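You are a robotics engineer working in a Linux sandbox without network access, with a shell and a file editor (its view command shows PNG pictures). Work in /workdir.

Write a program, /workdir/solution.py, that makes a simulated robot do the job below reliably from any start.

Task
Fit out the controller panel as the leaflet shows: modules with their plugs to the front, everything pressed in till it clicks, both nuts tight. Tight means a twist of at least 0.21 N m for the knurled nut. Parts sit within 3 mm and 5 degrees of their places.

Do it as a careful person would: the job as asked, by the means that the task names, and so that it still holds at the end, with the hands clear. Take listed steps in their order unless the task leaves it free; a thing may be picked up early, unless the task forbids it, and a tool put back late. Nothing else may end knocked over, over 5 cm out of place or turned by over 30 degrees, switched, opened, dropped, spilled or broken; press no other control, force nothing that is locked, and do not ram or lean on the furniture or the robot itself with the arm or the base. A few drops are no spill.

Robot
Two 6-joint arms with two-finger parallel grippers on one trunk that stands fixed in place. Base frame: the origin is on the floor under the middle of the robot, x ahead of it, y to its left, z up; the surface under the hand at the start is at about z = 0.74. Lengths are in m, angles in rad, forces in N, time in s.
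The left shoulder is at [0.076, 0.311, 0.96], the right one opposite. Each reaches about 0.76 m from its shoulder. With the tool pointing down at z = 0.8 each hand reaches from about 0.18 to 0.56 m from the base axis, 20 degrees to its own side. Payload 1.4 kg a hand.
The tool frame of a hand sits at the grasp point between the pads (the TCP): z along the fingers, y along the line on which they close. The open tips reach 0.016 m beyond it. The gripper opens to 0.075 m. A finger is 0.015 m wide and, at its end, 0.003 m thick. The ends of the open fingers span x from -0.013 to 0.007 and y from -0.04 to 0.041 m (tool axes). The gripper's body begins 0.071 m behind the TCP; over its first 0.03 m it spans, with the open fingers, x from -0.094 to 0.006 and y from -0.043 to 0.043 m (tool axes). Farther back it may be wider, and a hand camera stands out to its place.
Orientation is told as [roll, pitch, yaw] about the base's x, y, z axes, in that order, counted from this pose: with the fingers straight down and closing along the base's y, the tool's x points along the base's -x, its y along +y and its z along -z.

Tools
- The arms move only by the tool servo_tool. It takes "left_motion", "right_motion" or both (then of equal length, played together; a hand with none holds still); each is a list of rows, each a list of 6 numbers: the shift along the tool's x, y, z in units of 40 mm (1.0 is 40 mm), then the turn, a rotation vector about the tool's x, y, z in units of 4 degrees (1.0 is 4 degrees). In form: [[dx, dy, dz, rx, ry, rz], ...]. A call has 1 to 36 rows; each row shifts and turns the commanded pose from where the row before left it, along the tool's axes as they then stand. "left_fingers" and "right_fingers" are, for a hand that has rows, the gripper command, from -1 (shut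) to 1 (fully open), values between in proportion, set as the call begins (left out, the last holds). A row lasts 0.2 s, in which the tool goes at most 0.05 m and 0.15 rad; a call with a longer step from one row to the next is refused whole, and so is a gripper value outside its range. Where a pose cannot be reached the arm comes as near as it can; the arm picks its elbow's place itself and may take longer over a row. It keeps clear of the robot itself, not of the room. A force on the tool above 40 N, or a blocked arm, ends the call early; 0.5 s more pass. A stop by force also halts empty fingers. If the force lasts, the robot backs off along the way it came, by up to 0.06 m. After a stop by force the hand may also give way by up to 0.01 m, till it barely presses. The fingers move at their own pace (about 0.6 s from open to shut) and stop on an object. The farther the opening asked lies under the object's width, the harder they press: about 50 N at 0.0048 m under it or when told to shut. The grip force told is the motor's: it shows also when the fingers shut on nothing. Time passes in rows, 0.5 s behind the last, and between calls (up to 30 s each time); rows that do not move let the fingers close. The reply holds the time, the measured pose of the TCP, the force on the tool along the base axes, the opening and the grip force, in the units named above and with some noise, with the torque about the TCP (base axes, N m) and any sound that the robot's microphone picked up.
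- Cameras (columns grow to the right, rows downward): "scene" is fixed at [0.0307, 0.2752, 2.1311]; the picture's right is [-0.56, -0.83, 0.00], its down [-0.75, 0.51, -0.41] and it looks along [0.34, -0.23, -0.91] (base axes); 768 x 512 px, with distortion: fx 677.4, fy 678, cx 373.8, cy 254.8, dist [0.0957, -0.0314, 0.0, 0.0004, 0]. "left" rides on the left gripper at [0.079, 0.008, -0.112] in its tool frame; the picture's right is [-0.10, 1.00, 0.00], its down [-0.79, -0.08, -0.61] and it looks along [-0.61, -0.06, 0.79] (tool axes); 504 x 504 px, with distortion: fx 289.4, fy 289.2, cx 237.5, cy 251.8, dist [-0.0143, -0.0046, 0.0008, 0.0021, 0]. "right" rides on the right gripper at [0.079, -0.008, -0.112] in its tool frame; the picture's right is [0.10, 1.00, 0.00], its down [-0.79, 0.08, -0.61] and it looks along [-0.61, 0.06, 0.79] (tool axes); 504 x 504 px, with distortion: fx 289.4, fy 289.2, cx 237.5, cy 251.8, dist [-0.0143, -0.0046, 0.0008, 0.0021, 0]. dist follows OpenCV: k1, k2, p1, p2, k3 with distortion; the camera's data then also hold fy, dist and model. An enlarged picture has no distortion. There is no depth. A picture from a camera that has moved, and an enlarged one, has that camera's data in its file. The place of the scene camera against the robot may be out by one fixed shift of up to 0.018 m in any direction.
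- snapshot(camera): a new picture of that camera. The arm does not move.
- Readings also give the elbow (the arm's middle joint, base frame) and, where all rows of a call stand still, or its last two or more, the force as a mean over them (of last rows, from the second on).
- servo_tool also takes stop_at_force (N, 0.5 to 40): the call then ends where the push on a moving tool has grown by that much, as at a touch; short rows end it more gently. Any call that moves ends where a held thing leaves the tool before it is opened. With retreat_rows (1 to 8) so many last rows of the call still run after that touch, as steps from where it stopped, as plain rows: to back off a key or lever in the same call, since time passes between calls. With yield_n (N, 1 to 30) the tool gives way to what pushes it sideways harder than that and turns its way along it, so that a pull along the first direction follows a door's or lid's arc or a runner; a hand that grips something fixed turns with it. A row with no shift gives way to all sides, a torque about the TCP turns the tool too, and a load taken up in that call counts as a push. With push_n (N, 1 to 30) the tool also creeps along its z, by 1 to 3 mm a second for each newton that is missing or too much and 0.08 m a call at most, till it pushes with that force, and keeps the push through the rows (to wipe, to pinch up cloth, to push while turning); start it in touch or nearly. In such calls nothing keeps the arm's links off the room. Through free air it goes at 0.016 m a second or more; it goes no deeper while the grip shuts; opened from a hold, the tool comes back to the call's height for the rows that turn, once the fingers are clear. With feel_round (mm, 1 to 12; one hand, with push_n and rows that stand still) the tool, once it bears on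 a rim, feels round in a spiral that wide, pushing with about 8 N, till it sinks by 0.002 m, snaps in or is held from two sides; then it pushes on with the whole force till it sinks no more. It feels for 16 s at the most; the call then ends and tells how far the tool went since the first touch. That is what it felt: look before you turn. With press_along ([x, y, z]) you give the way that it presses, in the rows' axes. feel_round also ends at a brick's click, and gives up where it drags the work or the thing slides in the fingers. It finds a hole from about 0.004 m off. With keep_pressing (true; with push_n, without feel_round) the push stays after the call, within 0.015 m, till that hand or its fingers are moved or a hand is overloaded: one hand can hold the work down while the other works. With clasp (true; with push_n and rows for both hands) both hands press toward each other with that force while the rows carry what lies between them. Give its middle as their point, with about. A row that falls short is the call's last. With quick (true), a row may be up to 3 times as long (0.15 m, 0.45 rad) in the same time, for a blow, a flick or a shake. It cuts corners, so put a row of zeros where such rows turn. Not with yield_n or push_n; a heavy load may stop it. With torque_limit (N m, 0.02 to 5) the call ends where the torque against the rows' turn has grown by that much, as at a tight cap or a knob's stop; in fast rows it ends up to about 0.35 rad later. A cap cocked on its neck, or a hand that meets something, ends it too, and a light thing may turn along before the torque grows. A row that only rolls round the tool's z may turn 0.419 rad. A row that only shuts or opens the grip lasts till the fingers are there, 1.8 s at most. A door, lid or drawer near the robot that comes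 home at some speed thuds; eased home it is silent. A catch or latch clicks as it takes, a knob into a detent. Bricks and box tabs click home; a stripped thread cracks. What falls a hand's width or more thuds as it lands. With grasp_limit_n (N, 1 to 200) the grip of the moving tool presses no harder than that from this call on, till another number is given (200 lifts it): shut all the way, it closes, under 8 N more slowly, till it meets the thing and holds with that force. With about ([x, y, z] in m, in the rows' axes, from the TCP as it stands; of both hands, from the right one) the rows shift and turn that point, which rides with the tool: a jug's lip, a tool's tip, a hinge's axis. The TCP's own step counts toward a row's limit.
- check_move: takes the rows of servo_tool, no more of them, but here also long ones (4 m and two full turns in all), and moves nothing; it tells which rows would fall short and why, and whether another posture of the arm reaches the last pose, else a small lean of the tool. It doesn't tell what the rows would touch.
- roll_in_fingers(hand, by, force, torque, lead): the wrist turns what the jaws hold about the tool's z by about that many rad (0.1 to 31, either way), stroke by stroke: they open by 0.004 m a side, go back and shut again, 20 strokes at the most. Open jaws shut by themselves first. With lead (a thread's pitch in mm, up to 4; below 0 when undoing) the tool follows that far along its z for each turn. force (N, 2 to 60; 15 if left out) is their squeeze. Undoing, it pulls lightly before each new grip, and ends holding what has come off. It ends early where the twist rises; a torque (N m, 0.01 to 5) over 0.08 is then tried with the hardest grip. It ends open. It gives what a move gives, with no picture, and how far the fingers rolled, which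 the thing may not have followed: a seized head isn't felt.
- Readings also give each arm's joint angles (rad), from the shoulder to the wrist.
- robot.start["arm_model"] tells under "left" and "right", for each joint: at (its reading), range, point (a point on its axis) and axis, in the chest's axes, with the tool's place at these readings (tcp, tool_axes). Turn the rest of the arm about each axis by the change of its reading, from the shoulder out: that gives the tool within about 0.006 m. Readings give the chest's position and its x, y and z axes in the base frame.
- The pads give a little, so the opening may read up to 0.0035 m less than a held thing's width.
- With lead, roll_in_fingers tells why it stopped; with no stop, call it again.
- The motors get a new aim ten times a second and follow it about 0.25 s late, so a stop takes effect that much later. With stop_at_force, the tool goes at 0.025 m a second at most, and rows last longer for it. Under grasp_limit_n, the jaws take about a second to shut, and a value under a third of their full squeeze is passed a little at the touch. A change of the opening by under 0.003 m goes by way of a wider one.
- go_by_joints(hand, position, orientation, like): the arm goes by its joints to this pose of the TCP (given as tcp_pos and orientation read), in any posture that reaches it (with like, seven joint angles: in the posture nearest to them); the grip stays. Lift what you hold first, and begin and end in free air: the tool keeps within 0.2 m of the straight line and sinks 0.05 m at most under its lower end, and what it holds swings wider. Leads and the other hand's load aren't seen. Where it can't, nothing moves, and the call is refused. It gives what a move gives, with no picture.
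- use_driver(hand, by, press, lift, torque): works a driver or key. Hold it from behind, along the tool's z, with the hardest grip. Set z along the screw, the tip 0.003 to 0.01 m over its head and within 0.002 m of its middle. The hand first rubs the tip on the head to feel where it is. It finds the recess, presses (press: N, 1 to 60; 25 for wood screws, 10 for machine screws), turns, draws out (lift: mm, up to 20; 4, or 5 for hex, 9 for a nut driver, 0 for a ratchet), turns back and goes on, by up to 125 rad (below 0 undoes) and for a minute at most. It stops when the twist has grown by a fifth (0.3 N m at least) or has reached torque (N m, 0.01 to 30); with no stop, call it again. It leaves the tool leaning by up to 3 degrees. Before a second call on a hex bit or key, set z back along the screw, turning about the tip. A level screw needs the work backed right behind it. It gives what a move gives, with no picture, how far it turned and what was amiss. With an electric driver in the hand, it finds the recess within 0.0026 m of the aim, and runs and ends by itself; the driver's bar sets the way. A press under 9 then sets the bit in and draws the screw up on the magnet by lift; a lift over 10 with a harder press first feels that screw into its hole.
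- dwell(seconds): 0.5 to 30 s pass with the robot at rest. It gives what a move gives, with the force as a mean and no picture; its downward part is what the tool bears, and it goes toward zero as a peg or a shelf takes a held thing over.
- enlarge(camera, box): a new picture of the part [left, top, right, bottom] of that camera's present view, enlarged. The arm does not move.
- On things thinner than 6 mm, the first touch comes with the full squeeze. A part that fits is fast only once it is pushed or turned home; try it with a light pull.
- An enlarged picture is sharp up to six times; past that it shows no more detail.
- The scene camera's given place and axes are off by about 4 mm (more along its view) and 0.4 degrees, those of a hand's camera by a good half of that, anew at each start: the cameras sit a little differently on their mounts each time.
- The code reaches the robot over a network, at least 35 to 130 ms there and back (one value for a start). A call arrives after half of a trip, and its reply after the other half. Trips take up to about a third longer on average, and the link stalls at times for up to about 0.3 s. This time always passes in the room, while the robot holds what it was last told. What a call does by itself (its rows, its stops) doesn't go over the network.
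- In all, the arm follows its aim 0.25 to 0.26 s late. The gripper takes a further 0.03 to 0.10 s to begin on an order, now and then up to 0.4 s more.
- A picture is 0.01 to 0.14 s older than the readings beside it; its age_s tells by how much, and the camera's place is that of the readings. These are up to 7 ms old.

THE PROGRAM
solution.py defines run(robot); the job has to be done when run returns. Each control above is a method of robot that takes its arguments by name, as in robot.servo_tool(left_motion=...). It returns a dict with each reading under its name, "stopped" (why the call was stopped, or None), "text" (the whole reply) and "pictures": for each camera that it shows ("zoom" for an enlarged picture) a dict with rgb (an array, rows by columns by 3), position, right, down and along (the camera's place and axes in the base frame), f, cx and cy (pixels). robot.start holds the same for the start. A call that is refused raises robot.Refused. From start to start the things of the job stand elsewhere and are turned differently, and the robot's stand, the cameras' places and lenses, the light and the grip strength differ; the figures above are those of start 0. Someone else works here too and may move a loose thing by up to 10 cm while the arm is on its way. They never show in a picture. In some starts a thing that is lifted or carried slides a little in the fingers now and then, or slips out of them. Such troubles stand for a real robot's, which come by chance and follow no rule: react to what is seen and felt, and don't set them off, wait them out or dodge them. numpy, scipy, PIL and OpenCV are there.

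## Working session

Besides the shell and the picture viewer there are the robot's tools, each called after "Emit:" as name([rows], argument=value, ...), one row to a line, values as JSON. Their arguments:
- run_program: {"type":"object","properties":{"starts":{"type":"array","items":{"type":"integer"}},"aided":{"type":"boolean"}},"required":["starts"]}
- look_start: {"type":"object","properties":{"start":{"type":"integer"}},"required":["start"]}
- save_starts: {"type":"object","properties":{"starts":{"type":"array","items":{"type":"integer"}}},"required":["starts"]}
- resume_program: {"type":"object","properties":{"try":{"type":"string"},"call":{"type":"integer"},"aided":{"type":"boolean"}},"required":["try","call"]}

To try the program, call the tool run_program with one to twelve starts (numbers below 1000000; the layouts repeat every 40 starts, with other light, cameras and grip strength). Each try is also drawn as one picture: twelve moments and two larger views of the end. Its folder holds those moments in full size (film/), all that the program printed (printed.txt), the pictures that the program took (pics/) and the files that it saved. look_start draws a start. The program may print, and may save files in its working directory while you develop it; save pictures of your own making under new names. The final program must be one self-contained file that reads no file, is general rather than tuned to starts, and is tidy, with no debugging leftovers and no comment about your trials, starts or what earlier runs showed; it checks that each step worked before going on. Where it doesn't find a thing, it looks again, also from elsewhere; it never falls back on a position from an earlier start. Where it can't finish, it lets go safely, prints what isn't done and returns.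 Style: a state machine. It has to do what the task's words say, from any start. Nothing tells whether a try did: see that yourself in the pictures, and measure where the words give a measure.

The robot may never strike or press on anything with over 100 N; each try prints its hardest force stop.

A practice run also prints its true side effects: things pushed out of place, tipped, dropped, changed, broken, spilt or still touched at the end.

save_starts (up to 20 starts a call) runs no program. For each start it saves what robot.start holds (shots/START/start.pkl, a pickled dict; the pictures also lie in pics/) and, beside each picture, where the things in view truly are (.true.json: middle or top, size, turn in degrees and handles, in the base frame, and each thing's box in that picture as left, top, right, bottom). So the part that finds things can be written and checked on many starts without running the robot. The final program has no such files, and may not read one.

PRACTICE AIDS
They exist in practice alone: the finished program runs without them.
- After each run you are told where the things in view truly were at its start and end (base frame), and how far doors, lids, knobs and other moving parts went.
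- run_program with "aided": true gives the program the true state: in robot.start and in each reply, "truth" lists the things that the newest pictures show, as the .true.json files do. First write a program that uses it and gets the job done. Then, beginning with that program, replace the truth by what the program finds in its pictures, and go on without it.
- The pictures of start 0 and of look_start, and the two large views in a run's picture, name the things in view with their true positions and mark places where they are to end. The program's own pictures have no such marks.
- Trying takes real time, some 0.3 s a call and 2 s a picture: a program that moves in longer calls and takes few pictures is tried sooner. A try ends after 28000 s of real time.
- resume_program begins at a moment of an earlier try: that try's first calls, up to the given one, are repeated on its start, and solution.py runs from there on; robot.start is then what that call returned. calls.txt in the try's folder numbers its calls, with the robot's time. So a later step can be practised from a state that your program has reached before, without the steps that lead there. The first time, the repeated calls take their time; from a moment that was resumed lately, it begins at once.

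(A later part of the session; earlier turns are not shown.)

View /workdir/v/a.png

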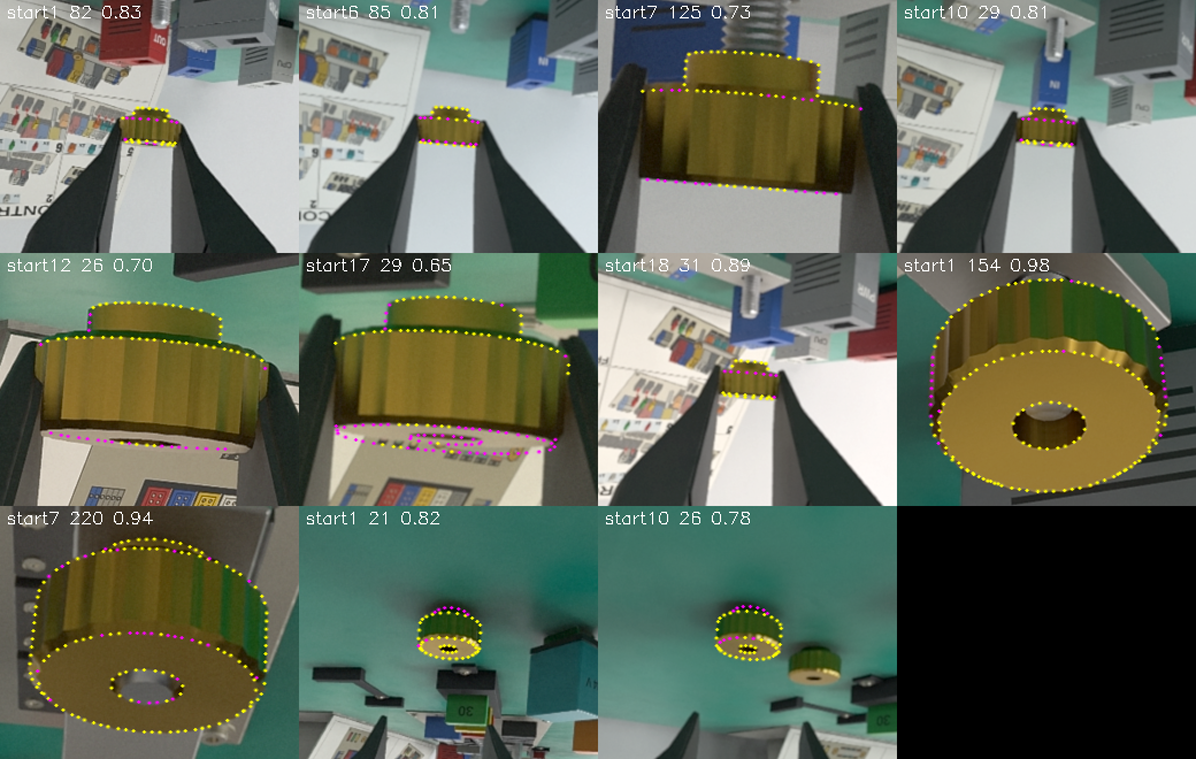

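```bash
cd /workdir; ls; wc -l src/*.py; cat build.py
```

```text
an2.py
an3.py
an4.py
an5.py
an6.py
an7.py
ana1.py
ba0.py
ba1.py
ba2.py
ba3.py
bal.py
build.py
dev.py
devtail.py
ed.py
fake.py
feas.py
fing0.py
fing1.py
kin.py
lg.sh
lib0.py
lib1.py
mont.py
ov.py
pics
plan.py
plan_f.py
plan_keep.py
plot.py
pm0.py
pm1.py
pm2.py
pm3.py
runs
sd0.py
sd1.py
sd2.py
shots
show.sh
sid.py
sid2.py
solution.py
src
start0
starts.py
sv.py
sv2.py
t1.py
t2.py
t3.py
t4.py
t5.py
t6.py
t7.py
t8.py
tb.py
v
x1.py
x2.py
x3.py
xcommon.py
   115 src/a_geo.py
   360 src/b_vis.py
   209 src/c_parts.py
   244 src/d_arm.py
   276 src/e_hand.py
   171 src/f_find.py
   211 src/g_plan.py
   487 src/h_job.py
  2073 total
import sys,glob
src=''.join(open(f).read() for f in sorted(glob.glob('/workdir/src/[a-y]_*.py')))
for extra in sys.argv[1:]: src+='\n\n'+open(extra).read()
compile(src,'solution.py','exec');open('/workdir/solution.py','w').write(src);print(len(src.split('\n')),'lines')
```

```bash
cd /workdir; cat src/d_arm.py
```

```text
# ---------------------------------------------------------------- the arms

JOINTS = [0, 1, 3, 4, 5, 6]
STIFFNESS = np.array([80.0, 80.0, 80.0, 10.0, 10.0, 10.0])
FULL_OPENING = 75.0


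class Chain:
    """The kinematics of one arm, for one posture or for many at a time."""

    def __init__(self, model, chest):
        self.zero = np.array(model["at"])[JOINTS]
        self.low, self.high = np.array(model["range"])[JOINTS].T
        self.points = apply(chest, np.array(model["point"])[JOINTS])
        self.axes = unit(np.array(model["axis"])[JOINTS] @ chest[:3, :3].T)
        self.tool = chest @ frame(model["tcp"], Rotation.from_matrix(np.transpose(model["tool_axes"])).as_matrix())
        self.centre = self.points[5] + self.axes[5] * ((self.points[4] - self.points[5]) @ self.axes[5])
        self.straight = self.zero[2] - angle_about(self.axes[1], *np.diff(self.points[1:4], axis=0))
        self.twists = np.zeros((6, 4, 4))
        self.twists[:, :3, :3] = np.cross(np.eye(3), self.axes[:, None, :])
        self.twists[:, :3, 3] = np.cross(self.points, self.axes)

    def forward(self, q):
        """The tool's pose, a point on each joint's axis, and these axes."""
        angles = (q - self.zero)[..., None, None]
        steps = np.eye(4) + np.sin(angles) * self.twists + (1 - np.cos(angles)) * (self.twists @ self.twists)
        T = np.broadcast_to(np.eye(4), steps.shape[:-3] + (4, 4))
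        points, axes = [], []
        for i in range(6):
            points.append(T[..., :3, :3] @ self.points[i] + T[..., :3, 3])
            axes.append(T[..., :3, :3] @ self.axes[i])
            T = T @ steps[..., i, :, :]
        return T @ self.tool, np.stack(points, -2), np.stack(axes, -2)

    def pose(self, q):
        return self.forward(q)[0]

    def jacobian(self, q, point):
        _, points, axes = self.forward(q)
        return np.c_[np.cross(axes, point - points), axes].T

    def inverse(self, goals):
        """The postures with the elbow up that reach the goals, or that stretch toward them."""
        base, shoulder, elbow, wrist = self.points[:4]
        upright, across, _, _, hinge, spindle = self.axes
        moved = goals @ inv(self.tool)
        R = moved[..., :3, :3]
        centre = R @ self.centre + moved[..., :3, 3] - base
        swing = angle_about(upright, self.centre - base, centre)
        pointing = turned_about(upright, -swing, R @ spindle)
        side = np.sign(np.cross(hinge, spindle) @ across)
        nod = side * (np.arcsin(np.clip(pointing @ across, -1, 1)) - np.arcsin(spindle @ across))
        pitch = angle_about(across, turned_about(hinge, nod, spindle), pointing)
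        level = (turned_about(upright, swing, across)[..., None, :] @ R)[..., 0, :]
        roll = angle_about(spindle, level, turned_about(hinge, -nod, across))
        reach = (turned_about(upright, -swing, centre) + base - shoulder
                 - turned_about(across, pitch, self.centre - wrist))
        upper, lower = elbow - shoulder, wrist - elbow
        cosine = (((reach * reach).sum(-1) - upper @ upper - lower @ lower)
                  / (2 * np.linalg.norm(upper) * np.linalg.norm(lower)))
        fold = np.arccos(np.clip(cosine, -1, 1)) - angle_about(across, upper, lower)
        lift = angle_about(across, upper + turned_about(across, fold, lower), reach)
        middle = (self.low + self.high) / 2
        return middle + wrapped(self.zero + np.stack([swing, lift, fold, pitch - lift - fold, nod, roll], -1) - middle)

    def slack(self, q):
        """How far (rad) a posture is from the joints' ends and from a straight elbow."""
        return np.minimum(np.minimum(q - self.low, self.high - q).min(-1), (q[..., 2] - self.straight - 0.2) / 2)

    def levers(self, q):
        """How hard the arm's weight bears on each joint, in rough measure."""
        _, points, axes = self.forward(q)
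        masses = np.stack([points[..., 2, :], points[..., 3, :], self.pose(q)[..., :3, 3]], -2)
        weights = np.array([[0, 0, 0], [1, 1.6, 0.5], [0, 1.6, 0.5], [0, 0, 2], [0, 0, 2], [0, 0, 2]])
        arms = masses[..., None, :, :] - points[..., :, None, :]
        return (np.cross(axes[..., :, None, :], arms)[..., 2] * weights).sum(-1)


class Arm:
    """Drives one arm through its soft, sticky joints and tracks how far it truly lies from its readings."""

    def __init__(self, robot, side):
        self.robot, self.side = robot, side
        start = robot.start
        self.chain = Chain(start["arm_model"][side], frame(start["chest position"]))
        self.q = self.chain.zero
        self.sense = np.zeros(6)
        self.sounds = []
        self.take(start)
        self.aim = self.q.copy()
        # For each joint: how far it rests from its aim, and how far it trails that aim when it moves.
        self.lag = np.c_[np.zeros(6), [5, 14, 10, 9, 7, 6]] * 1e-3
        self.lag_doubt = np.array([np.diag([8e-3, 0.4 * width]) ** 2 for width in self.lag[:, 1]])
        # The errors of the readings: each joint's offset, play and sag, then a shift of the whole arm.
        self.errors = np.zeros(21)
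        self.doubt = np.diag(np.r_[[20, 25, 25, 50, 50, 50], [4, 1.5, 1.5, 2, 3, 3], [0, 15, 15, 30, 20, 0],
                                   [12, 12, 4]] * 1e-3) ** 2

    def take(self, reply):
        """Notes the readings of a reply."""
        self.reply = reply
        self.sounds.append(str(reply.get("heard")))
        turned = Rotation.from_euler("xyz", self.reading("orientation")).as_matrix()
        q = self.chain.inverse(frame(self.reading("tcp_pos"), turned @ TOOL_DOWN))
        self.sense = np.clip(self.sense + (q - self.q) / 2.5e-3, -1, 1)
        self.q = q

    def reading(self, name):
        return np.array(self.reply[f"{self.side}_{name}"], float)

    def heard(self, sound):
        return any(sound in sounds for sounds in self.sounds)

    @property
    def opening(self):
        return float(self.reading("opening")) / MM

    def offsets(self, q, sense):
        offset, play, sag = self.errors[:18].reshape(3, 6)
        return offset + play * sense + sag * self.chain.levers(q)

    def pose_at(self, q, sense):
        return frame(self.errors[18:]) @ self.chain.pose(q + self.offsets(q, sense))

    @property
    def pose(self):
        """Where the tool truly is."""
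        return self.pose_at(self.q, self.sense)

    def solve(self, goals, sense=0.0):
        """The readings at which the tool would truly be at the goals, or as near as the joints allow."""
        true = self.chain.inverse(frame(-self.errors[18:]) @ goals)
        true[..., 2] = np.maximum(true[..., 2], self.chain.straight + 0.15)
        q = true - self.offsets(true - self.offsets(true, sense), sense)
        return np.clip(q, self.chain.low + 0.02, self.chain.high - 0.02)

    def slack(self, goals):
        """How easily the tool gets to the goals; below 0 where it doesn't."""
        return self.chain.slack(self.chain.inverse(frame(-self.errors[18:]) @ goals))

    def sensitivity(self, point):
        """How the errors move what the hand carries at this point."""
        jacobian = self.chain.jacobian(self.q + self.offsets(self.q, self.sense), point - self.errors[18:])
        return np.hstack([jacobian, jacobian * self.sense, jacobian * self.chain.levers(self.q), np.eye(6, 3)])

    def doubt_at(self, point):
        slopes = self.sensitivity(point)
        return slopes @ self.doubt @ slopes.T

    def correct(self, thing, fit, point):
        """Shares the gap between where a thing was expected and where it was seen between arm and thing."""
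        seen = inv(self.pose) @ fit.pose
        own = apply(inv(thing.pose), point)
        slopes = self.sensitivity(point)
        before = slopes @ self.doubt @ slopes.T + thing.doubt
        gain = self.doubt @ slopes.T @ np.linalg.inv(before)
        left = thing.doubt @ np.linalg.inv(before)
        miss = np.r_[apply(fit.pose, own) - point, gap(thing.pose, fit.pose)[3:]]
        thing.pose = nudged(thing.pose, left @ miss, point) if thing.loose else thing.pose
        for _ in range(3):
            now = self.pose @ seen
            self.errors -= gain @ np.r_[apply(now, own) - apply(thing.pose, own), gap(thing.pose, now)[3:]]
        self.doubt = self.doubt - gain @ (before - fit.doubt) @ gain.T
        if thing.loose:
            thing.pose = self.pose @ seen
            thing.doubt = thing.doubt - left @ (before - fit.doubt) @ left.T

    def bend(self, q, force, point, torque=(0, 0, 0)):
        """How far the aim must lie beyond a posture for the tool to push with this force at a point."""
        return self.chain.jacobian(q, point).T @ np.r_[force, torque] / STIFFNESS

    def hardest(self, q, point):
        """The hardest push down at a point that the arm gives without counting as blocked."""
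        step = gap(self.chain.pose(q), self.chain.pose(q + self.bend(q, -15 * UP, point)))
        return 15 * min(0.107 / np.linalg.norm(step[:3]), 17.3 * DEG / np.linalg.norm(step[3:]), 1.3)

    def aims_for(self, postures):
        """Aims that lead the joints through the postures, each ahead by its joint's friction."""
        rest, width = self.lag.T
        lead = np.clip((self.aim - self.q - rest) / width, -1, 1)
        aims, last = [], self.q
        for q in postures:
            lead = np.clip(lead + (q - last) / 3e-3, -1, 1)
            aims.append(q + rest + width * lead)
            last = q
        return np.array(aims)

    def send(self, aims, opening=None, still=0, **options):
        """Plays the aims, one a row, in as few calls as may be."""
        rows, at = [], self.chain.pose(self.aim)
        for goal in self.chain.pose(np.reshape(aims, (-1, 6))):
            step = gap(at, goal)
            pieces = 1 + int(max(np.linalg.norm(step[:3]) / 0.048, np.linalg.norm(step[3:]) / 0.145))
            for piece in [between(at, goal, (i + 1) / pieces) for i in range(pieces)]:
                local = inv(at) @ piece
                rows.append(np.r_[local[:3, 3] / 0.04, turn_of(local[:3, :3]) / (4 * DEG)].tolist())
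                at = piece
        rows += [[0.0] * 6] * still
        if opening is not None:
            options[f"{self.side}_fingers"] = float(np.clip(2 * opening / FULL_OPENING - 1, -1, 1))
        before = self.q
        for first in range(0, len(rows), 36):
            self.take(self.robot.servo_tool(**{f"{self.side}_motion": rows[first:first + 36]}, **options))
            if self.reply["stopped"]:
                break
        self.aim = self.q.copy() if self.reply["stopped"] else np.reshape(aims, (-1, 6))[-1]
        travel = np.abs(self.q - before).sum()
        self.doubt[:6, :6] += np.diag([1, 1, 1, 2, 2, 2]) ** 2 * (0.6e-3 ** 2 + 2e-3 ** 2 * travel)
        self.doubt[18:, 18:] += np.eye(3) * (0.1e-3 ** 2 + 0.6e-3 ** 2 * travel)
        self.lag_doubt[:, 0, 0] += 0.5e-3 ** 2 + 4e-3 ** 2 * travel

    def glide(self, poses, speed=1.0, opening=None, still=0):
        """Moves through free air along the poses, easing in and out, and learns how the joints trail."""
        poses = [self.pose] + list(poses)
        fine = [self.pose]
        for a, b in zip(poses, poses[1:]):
            step = gap(a, b)
            pieces = 1 + int(max(np.linalg.norm(step[:3]) / 0.02, np.linalg.norm(step[3:]) / 0.1))
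            fine += [between(a, b, (i + 1) / pieces) for i in range(pieces)]
        path = self.solve(np.array(fine), self.sense)
        heading = np.clip(self.sense + (path[-1] - path[max(-3, -len(path))]) / 2.5e-3, -1, 1)
        path += np.linspace(0, 1, len(path))[:, None] * (self.offsets(self.q, self.sense) - self.offsets(self.q, heading))
        steps = np.array([gap(a, b) for a, b in zip(fine, fine[1:])])
        effort = np.maximum(np.linalg.norm(steps[:, :3], axis=1) / 0.04, np.linalg.norm(steps[:, 3:], axis=1) / 0.12)
        marks = np.r_[0, np.cumsum(effort + 1e-9)]
        count = int(np.ceil(marks[-1] / speed + 2 * min(1.0, 4 * marks[-1]) + 0.5))
        pace = np.minimum(np.minimum(np.arange(count) + 0.7, count - 0.6 - np.arange(count)), 2.0)
        at = np.cumsum(pace) / pace.sum() * marks[-1]
        postures = np.transpose([np.interp(at, marks, joint) for joint in path.T])
        tail = postures[-1] - np.vstack([self.q, postures])[max(-4, -count - 1)]
        self.send(self.aims_for(postures), opening, still)
        if not self.reply["stopped"]:
            self.learn_lag(tail)

    def learn_lag(self, tail):
        for joint in np.flatnonzero(np.abs(tail) > 6e-3):
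            row = np.array([1.0, np.sign(tail[joint])])
            doubt = self.lag_doubt[joint]
            gain = doubt @ row / (row @ doubt @ row + 2.5e-3 ** 2)
            self.lag[joint] += gain * np.clip(self.aim[joint] - self.q[joint] - row @ self.lag[joint], -0.02, 0.02)
            self.lag[joint, 1] = max(self.lag[joint, 1], 2e-3)
            self.lag_doubt[joint] = doubt - np.outer(gain, row @ doubt)
```

```bash
cd /workdir; cat src/e_hand.py
```

```text
# ---------------------------------------------------------------- the hands

CLEAR_Z = TABLE_Z + 0.105
SEEN = 0.55


class Trouble(Exception):
    """A move was cut short, or the load was lost."""


class Hand(Arm):
    """An arm with its gripper and its camera, among the things on the table."""

    def __init__(self, robot, side, things):
        super().__init__(robot, side)
        self.things = things
        self.way = 1 if side == "left" else -1
        self.lens = Picture(robot.start["pictures"][side])
        self.mount = inv(self.chain.pose(self.q)) @ self.lens.pose
        self.load = self.hold = None
        self.parked = False

    # ------------------------------------------------------------ seeing

    def picture(self, points=None, margin=22):
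        """A picture from the hand's camera: the whole view, or enlarged around the points."""
        if points is None:
            return Picture(self.robot.snapshot(camera=self.side)["pictures"][self.side], self.pose @ self.mount)
        self.lens.pose = self.pose @ self.mount
        pixels = self.lens.project(points)
        low, high = pixels.min(0) - margin, pixels.max(0) + margin
        side = np.clip((high - low).max(), 110, self.lens.size.min())
        corner = np.clip((low + high - side) / 2, 0, self.lens.size - side)
        reply = self.robot.enlarge(camera=self.side, box=[int(v) for v in np.r_[corner, corner + side]])
        return Picture(reply["pictures"]["zoom"], self.pose @ self.mount, np.sqrt(self.lens.size.min() / side))

    def close_up(self, part, *poses):
        return self.picture(np.vstack([apply(pose, part.shape.corners) for pose in poses]), 40)

    def calibrate(self):
        """Finds how the camera truly sits on the hand from its view of the fingers."""
        doubt = doubt_of(2.5, 0.25)
        for opening in (FULL_OPENING, 30):
            self.grip(opening)
            edges = finger_edges(self.opening * MM)
            picture = self.picture(apply(self.pose, edges.table[:, :3]), 10)
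            picture.pose = self.mount
            fit = find_pose([picture], edges, np.eye(4), doubt, picture.eye, good=1)
            if fit.score > SEEN:
                self.mount, doubt = inv(fit.pose) @ self.mount, fit.doubt + doubt_of(0.2, 0.02)

    def in_front(self, thing):
        """What may hide a part of the thing from the camera."""
        pose = self.pose
        others = [(gripper_shape(round(self.opening), False), pose, 0.6 * MM)]
        for other in self.things:
            if other is self.load and other is not thing:
                others.append((other.shape, pose @ self.hold, 0.8 * MM))
            elif other is not thing and other.pose is not None:
                others.append((other.shape, other.pose, min(3 * MM, np.sqrt(other.doubt[0, 0])) - 0.2 * MM))
        return others

    def find(self, thing, picture, guess, doubt, point):
        picture.pose = self.pose @ self.mount
        return find_pose([picture], thing.shape, guess, doubt, point, self.in_front(thing))

    def sight(self, thing, picture, point=None):
        """Looks for a thing near its known pose and learns from it where the thing and the hand are."""
        point = thing.pose[:3, 3] if point is None else point
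        doubt = self.doubt_at(point) + thing.doubt
        fit = self.find(thing, picture, thing.pose, doubt, point)
        if fit.score < SEEN and not thing.loose:
            fit = self.find(thing, picture, thing.pose, 6 * doubt, point)
        if fit.score < SEEN:
            return False
        miss = np.r_[apply(fit.pose @ inv(thing.pose), point) - point, gap(thing.pose, fit.pose)[3:]]
        surprise = miss @ np.linalg.solve(doubt + fit.doubt, miss) / 25
        if surprise > 1 and thing.loose:
            thing.doubt = thing.doubt + np.outer(miss, miss)
        elif surprise > 1:
            self.doubt = self.doubt * min(surprise, 4)
        self.correct(thing, fit, point)
        return True

    def sight_load(self, picture, slide, twist):
        """Finds how the load lies in the fingers, where it may have slid by so many mm and degrees.
        Where the opening is no wider than the load, its sides lie flat on the pads."""
        body = self.load.shape.solids[0][2]
        axis = self.hold[:3, np.abs(self.hold[1, :3]).argmax()]
        flat = nudged(self.hold, np.r_[0, 0, 0, turn_between(axis * np.sign(axis[1]), np.eye(3)[1])], np.zeros(3))
        sides = apply(flat, body)[:, 1]
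        pose = self.pose
        if self.opening < np.ptp(sides) / MM + 0.3:
            hold, doubt = frame((0, -sides.mean(), 0)) @ flat, doubt_of((slide, 0.6, slide), (0.7, twist, 0.7), pose[:3, :3])
        else:
            hold, doubt = self.hold, doubt_of((slide, 1.5, slide), 2 * twist, pose[:3, :3])
        fit = self.find(self.load, picture, pose @ hold, doubt, pose[:3, 3])
        if fit.score > SEEN:
            self.hold = inv(pose) @ fit.pose
        return fit.score > SEEN

    def load_in_place(self):
        """Where the load is against the panel, from one close picture; None if the picture doesn't show it."""
        part, panel = self.load, self.load.panel
        picture = self.close_up(part, self.pose @ self.hold, part.goal)
        fit = self.find(panel, picture, panel.pose, doubt_of(2, 0.6), part.goal[:3, 3])
        if fit.score > SEEN and (self.sight_load(picture, 1, 1) or self.sight_load(picture, 5, 8)):
            return panel.pose @ inv(fit.pose) @ self.pose @ self.hold
        return None

    # ------------------------------------------------------------ moving

    def send(self, aims, opening=None, still=0, **options):
        self.parked = False
        super().send(aims, opening, still, **options)
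        if self.load and ("left the tool" in (self.reply["stopped"] or "") or self.opening < 4):
            raise Trouble("the part slipped out of the fingers")

    def grip(self, opening, **options):
        self.send(self.aim, opening, still=1, **options)

    def move(self, poses, speed=1.0, opening=None, still=0):
        """Goes through free air along the poses."""
        self.glide(poses, speed, opening, still)
        if "left the tool" in (self.reply["stopped"] or ""):
            self.glide(poses, speed, opening, still)
        if self.reply["stopped"]:
            raise Trouble(self.reply["stopped"])

    def lift(self, height, speed=0.4):
        self.move([raised(self.pose, height * MM)], speed)

    def aloft(self, pose):
        """The pose, raised as far as needed for the gripper and its load to pass over all parts."""
        lowest = apply(pose, gripper_shape(round(self.opening)).corners)[:, 2].min()
        if self.load:
            lowest = min(lowest, apply(pose @ self.hold, self.load.shape.corners)[:, 2].min())
        return raised(pose, max(0.0, CLEAR_Z - lowest))

    def travel(self, goal, opening=None, still=2):
        """Goes up, across and down to the goal."""
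        first, last = self.aloft(self.pose), self.aloft(goal)
        ends = self.solve(np.array([first, last]))
        across = [self.aloft(self.pose_at(q, self.sense)) for q in np.linspace(*ends, 7)[1:-1]]
        self.move([first] + across + [last, goal], opening=opening, still=still)

    def park(self):
        if not self.parked:
            self.travel(frame((0.2, 0.42 * self.way, 0.9)) @ leaning(0.9 * self.way, -10 * DEG), still=0)
            self.parked = True

    def look_at(self, point):
        """Goes to where the camera looks down on a point of the table; gives its picture."""
        outward = point[:2] - self.chain.points[0, :2]
        poses = np.array([frame((*(point[:2] - back * unit(outward)), height))
                          @ leaning(np.arctan2(outward[1], outward[0]), np.arctan2(back + 0.05, 0.33) - 32 * DEG)
                          for back, height in ((0.04, 0.92), (0.12, 0.92), (0.2, 0.91), (0.28, 0.9), (0.36, 0.89))])
        self.travel(poses[np.argmax(np.minimum(self.slack(poses), 0.15))], FULL_OPENING, still=3)
        return self.picture()

    def relax(self):
        """Takes the push off, so that nothing jumps when the fingers open."""
        rest = self.q + self.lag[:, 0]
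        self.send([(self.aim + rest) / 2, rest])

    def release(self, margin):
        self.load = None
        self.grip(self.opening + margin)


class Descent:
    """A short way straight down onto a pose of the tool. It is run again and again in the same manner,
    so that the joints' friction errs alike each time and the miss that was seen can be taken out."""

    def __init__(self, hand, goal, point):
        self.hand, self.goal, self.point = hand, goal, point
        self.path = hand.solve(np.array([raised(goal, height * MM) for height in (14, 10, 6, 2, -2)]))
        self.jacobian = hand.chain.jacobian(self.path[-1], point)
        travel = self.path[-1] - self.path[0]
        leftward = self.jacobian[:2].T @ [np.sin(self.path[-1, 0]), np.cos(self.path[-1, 0])]
        way = np.sign(np.where(np.abs(travel) > 6e-3, travel, leftward + travel))
        rest, width = hand.lag.T
        self.lead = rest + width * way
        self.swing = way * (2 * width + np.where(np.abs(travel) > 6e-3, 0, 8e-3))
        self.runs = 0

    def pushing(self, force, torque=(0, 0, 0), sunk=0.0):
        """The aim at which the tool, sunk so many mm, pushes with this force."""
        return (self.path[-1] + self.lead + (self.path[-1] - self.path[-2]) * sunk / 4
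                + self.hand.bend(self.path[-1], force, self.point, torque))

    @property
    def hardest(self):
        return self.hand.hardest(self.path[-1], self.point)

    def run(self, force=3.0):
        hand, top = self.hand, self.path[0] + self.lead
        rising = [hand.q + hand.lag[:, 0], (hand.q + self.path[0]) / 2 + self.lead - 0.7 * self.swing]
        self.hand.send(rising[self.runs == 0:] + [top - self.swing, top - self.swing, top - self.swing / 3]
                       + list(self.path + self.lead) + [self.pushing(-share * force * UP) for share in (0.5, 1)])
        self.runs += 1

    def take_out(self, miss):
        self.lead = self.lead - np.linalg.solve(self.jacobian, miss * (1, 1, 0, 1, 1, 1)) * (1 if self.runs < 2 else 0.7)

    def press(self, force, sunk, steer=(0, 0), wiggle=0.0, twist=0.0):
        """Pushes down with a growing force, steering and wiggling sideways by so many newtons."""
        aims = []
        for i, share in enumerate(np.linspace(0, 1, 10 if wiggle else 5)):
            sideways = np.multiply(steer, 1 - share) + wiggle * (share < 1) * np.array([np.cos(1.3 * i), np.sin(1.3 * i)])
            down = min(force, 4 + (force - 4) * share * (1.6 if wiggle else 1))
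            aims.append(self.pushing((*sideways, -down), UP * twist * np.sin(0.9 * i) * (share < 1), sunk * share))
        self.hand.send(aims)


class Strokes:
    """Turns a nut by swinging the leaning gripper clockwise about its stud, over the widest free arc."""

    OPENING = 48

    def __init__(self, hands, nut, terrain):
        self.axis = nut.goal[:3, 3]
        arcs = []
        for hand, lean in itertools.product(hands, range(15, 46, 5)):
            tool = leaning(0, lean * DEG)
            x, _, z = apply(tool, PAD).T
            grip = shift(-x[np.abs(z - z.min() - 7) < 5].mean(), 0, 3.5 - z.min()) @ tool
            poses = np.array([nut.goal @ yawed(heading * DEG) @ grip for heading in np.arange(120, -121, -7.5)])
            free = np.isfinite(strain(hand, poses, self.OPENING, terrain)) & (hand.slack(raised(poses, 9 * MM)) > 0.14)
            runs = ndimage.label(free)[0]
            arc = poses[free & (runs == np.bincount(runs[free], minlength=1).argmax())]
            spare = max(0, len(arc) - 21) // 2
            arcs.append((len(arc) - 2 * spare - lean / 4, hand, arc[spare:len(arc) - spare]))
        _, self.hand, self.arc = max(arcs, key=lambda entry: entry[0])
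        self.lead = np.zeros(6)

    def start(self, height):
        return raised(self.arc[0], height * MM)

    def turn(self, height, squeeze=12):
        """One stroke on the nut at so many mm over its seat."""
        hand = self.hand
        postures = hand.solve(raised(self.arc[1:], height * MM))
        aims = hand.aims_for(postures) + [hand.bend(q, -1.5 * UP, self.axis) for q in postures]
        hand.send([hand.aim, *aims], 0, grasp_limit_n=squeeze, torque_limit=0.3)
        self.note("stroke", postures)

    def go_back(self, height):
        """Opens the fingers and swings them back to the start of the arc."""
        hand = self.hand
        done = 1 + int(np.argmin([np.linalg.norm(gap(pose, hand.pose)[3:]) for pose in self.arc]))
        back = [*raised(self.arc[:done][::-1], (height + 3) * MM), self.start(height + 1.5), self.start(height)]
        postures = hand.solve(np.array(back))
        aims = hand.aims_for(postures) + np.linspace(0, 1, len(back))[:, None] * self.lead
        hand.send([hand.aim, *aims], self.OPENING, grasp_limit_n=200)
        self.lead += 0.6 * np.clip(postures[-1] - hand.q, -0.01, 0.01)

    def note(self, *what):
        pass

    def tighten(self, height):
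        hand = self.hand
        hand.grip(0)
        for torque in _TORQUES:
            for _ in range(12):
                before = hand.pose
                hand.send([hand.q + hand.lag[:, 0] + hand.bend(hand.q, (0, 0, 0), self.axis, -torque * UP)] * 2)
                self.note("tighten", torque)
                if gap(before, hand.pose)[5] > -0.25 * DEG or hand.reply.get("heard"):
                    break
            if hand.reply.get("heard") or gap(self.arc[-1], hand.pose)[5] < 0:
                break
        hand.relax()
        hand.grip(self.OPENING)
```

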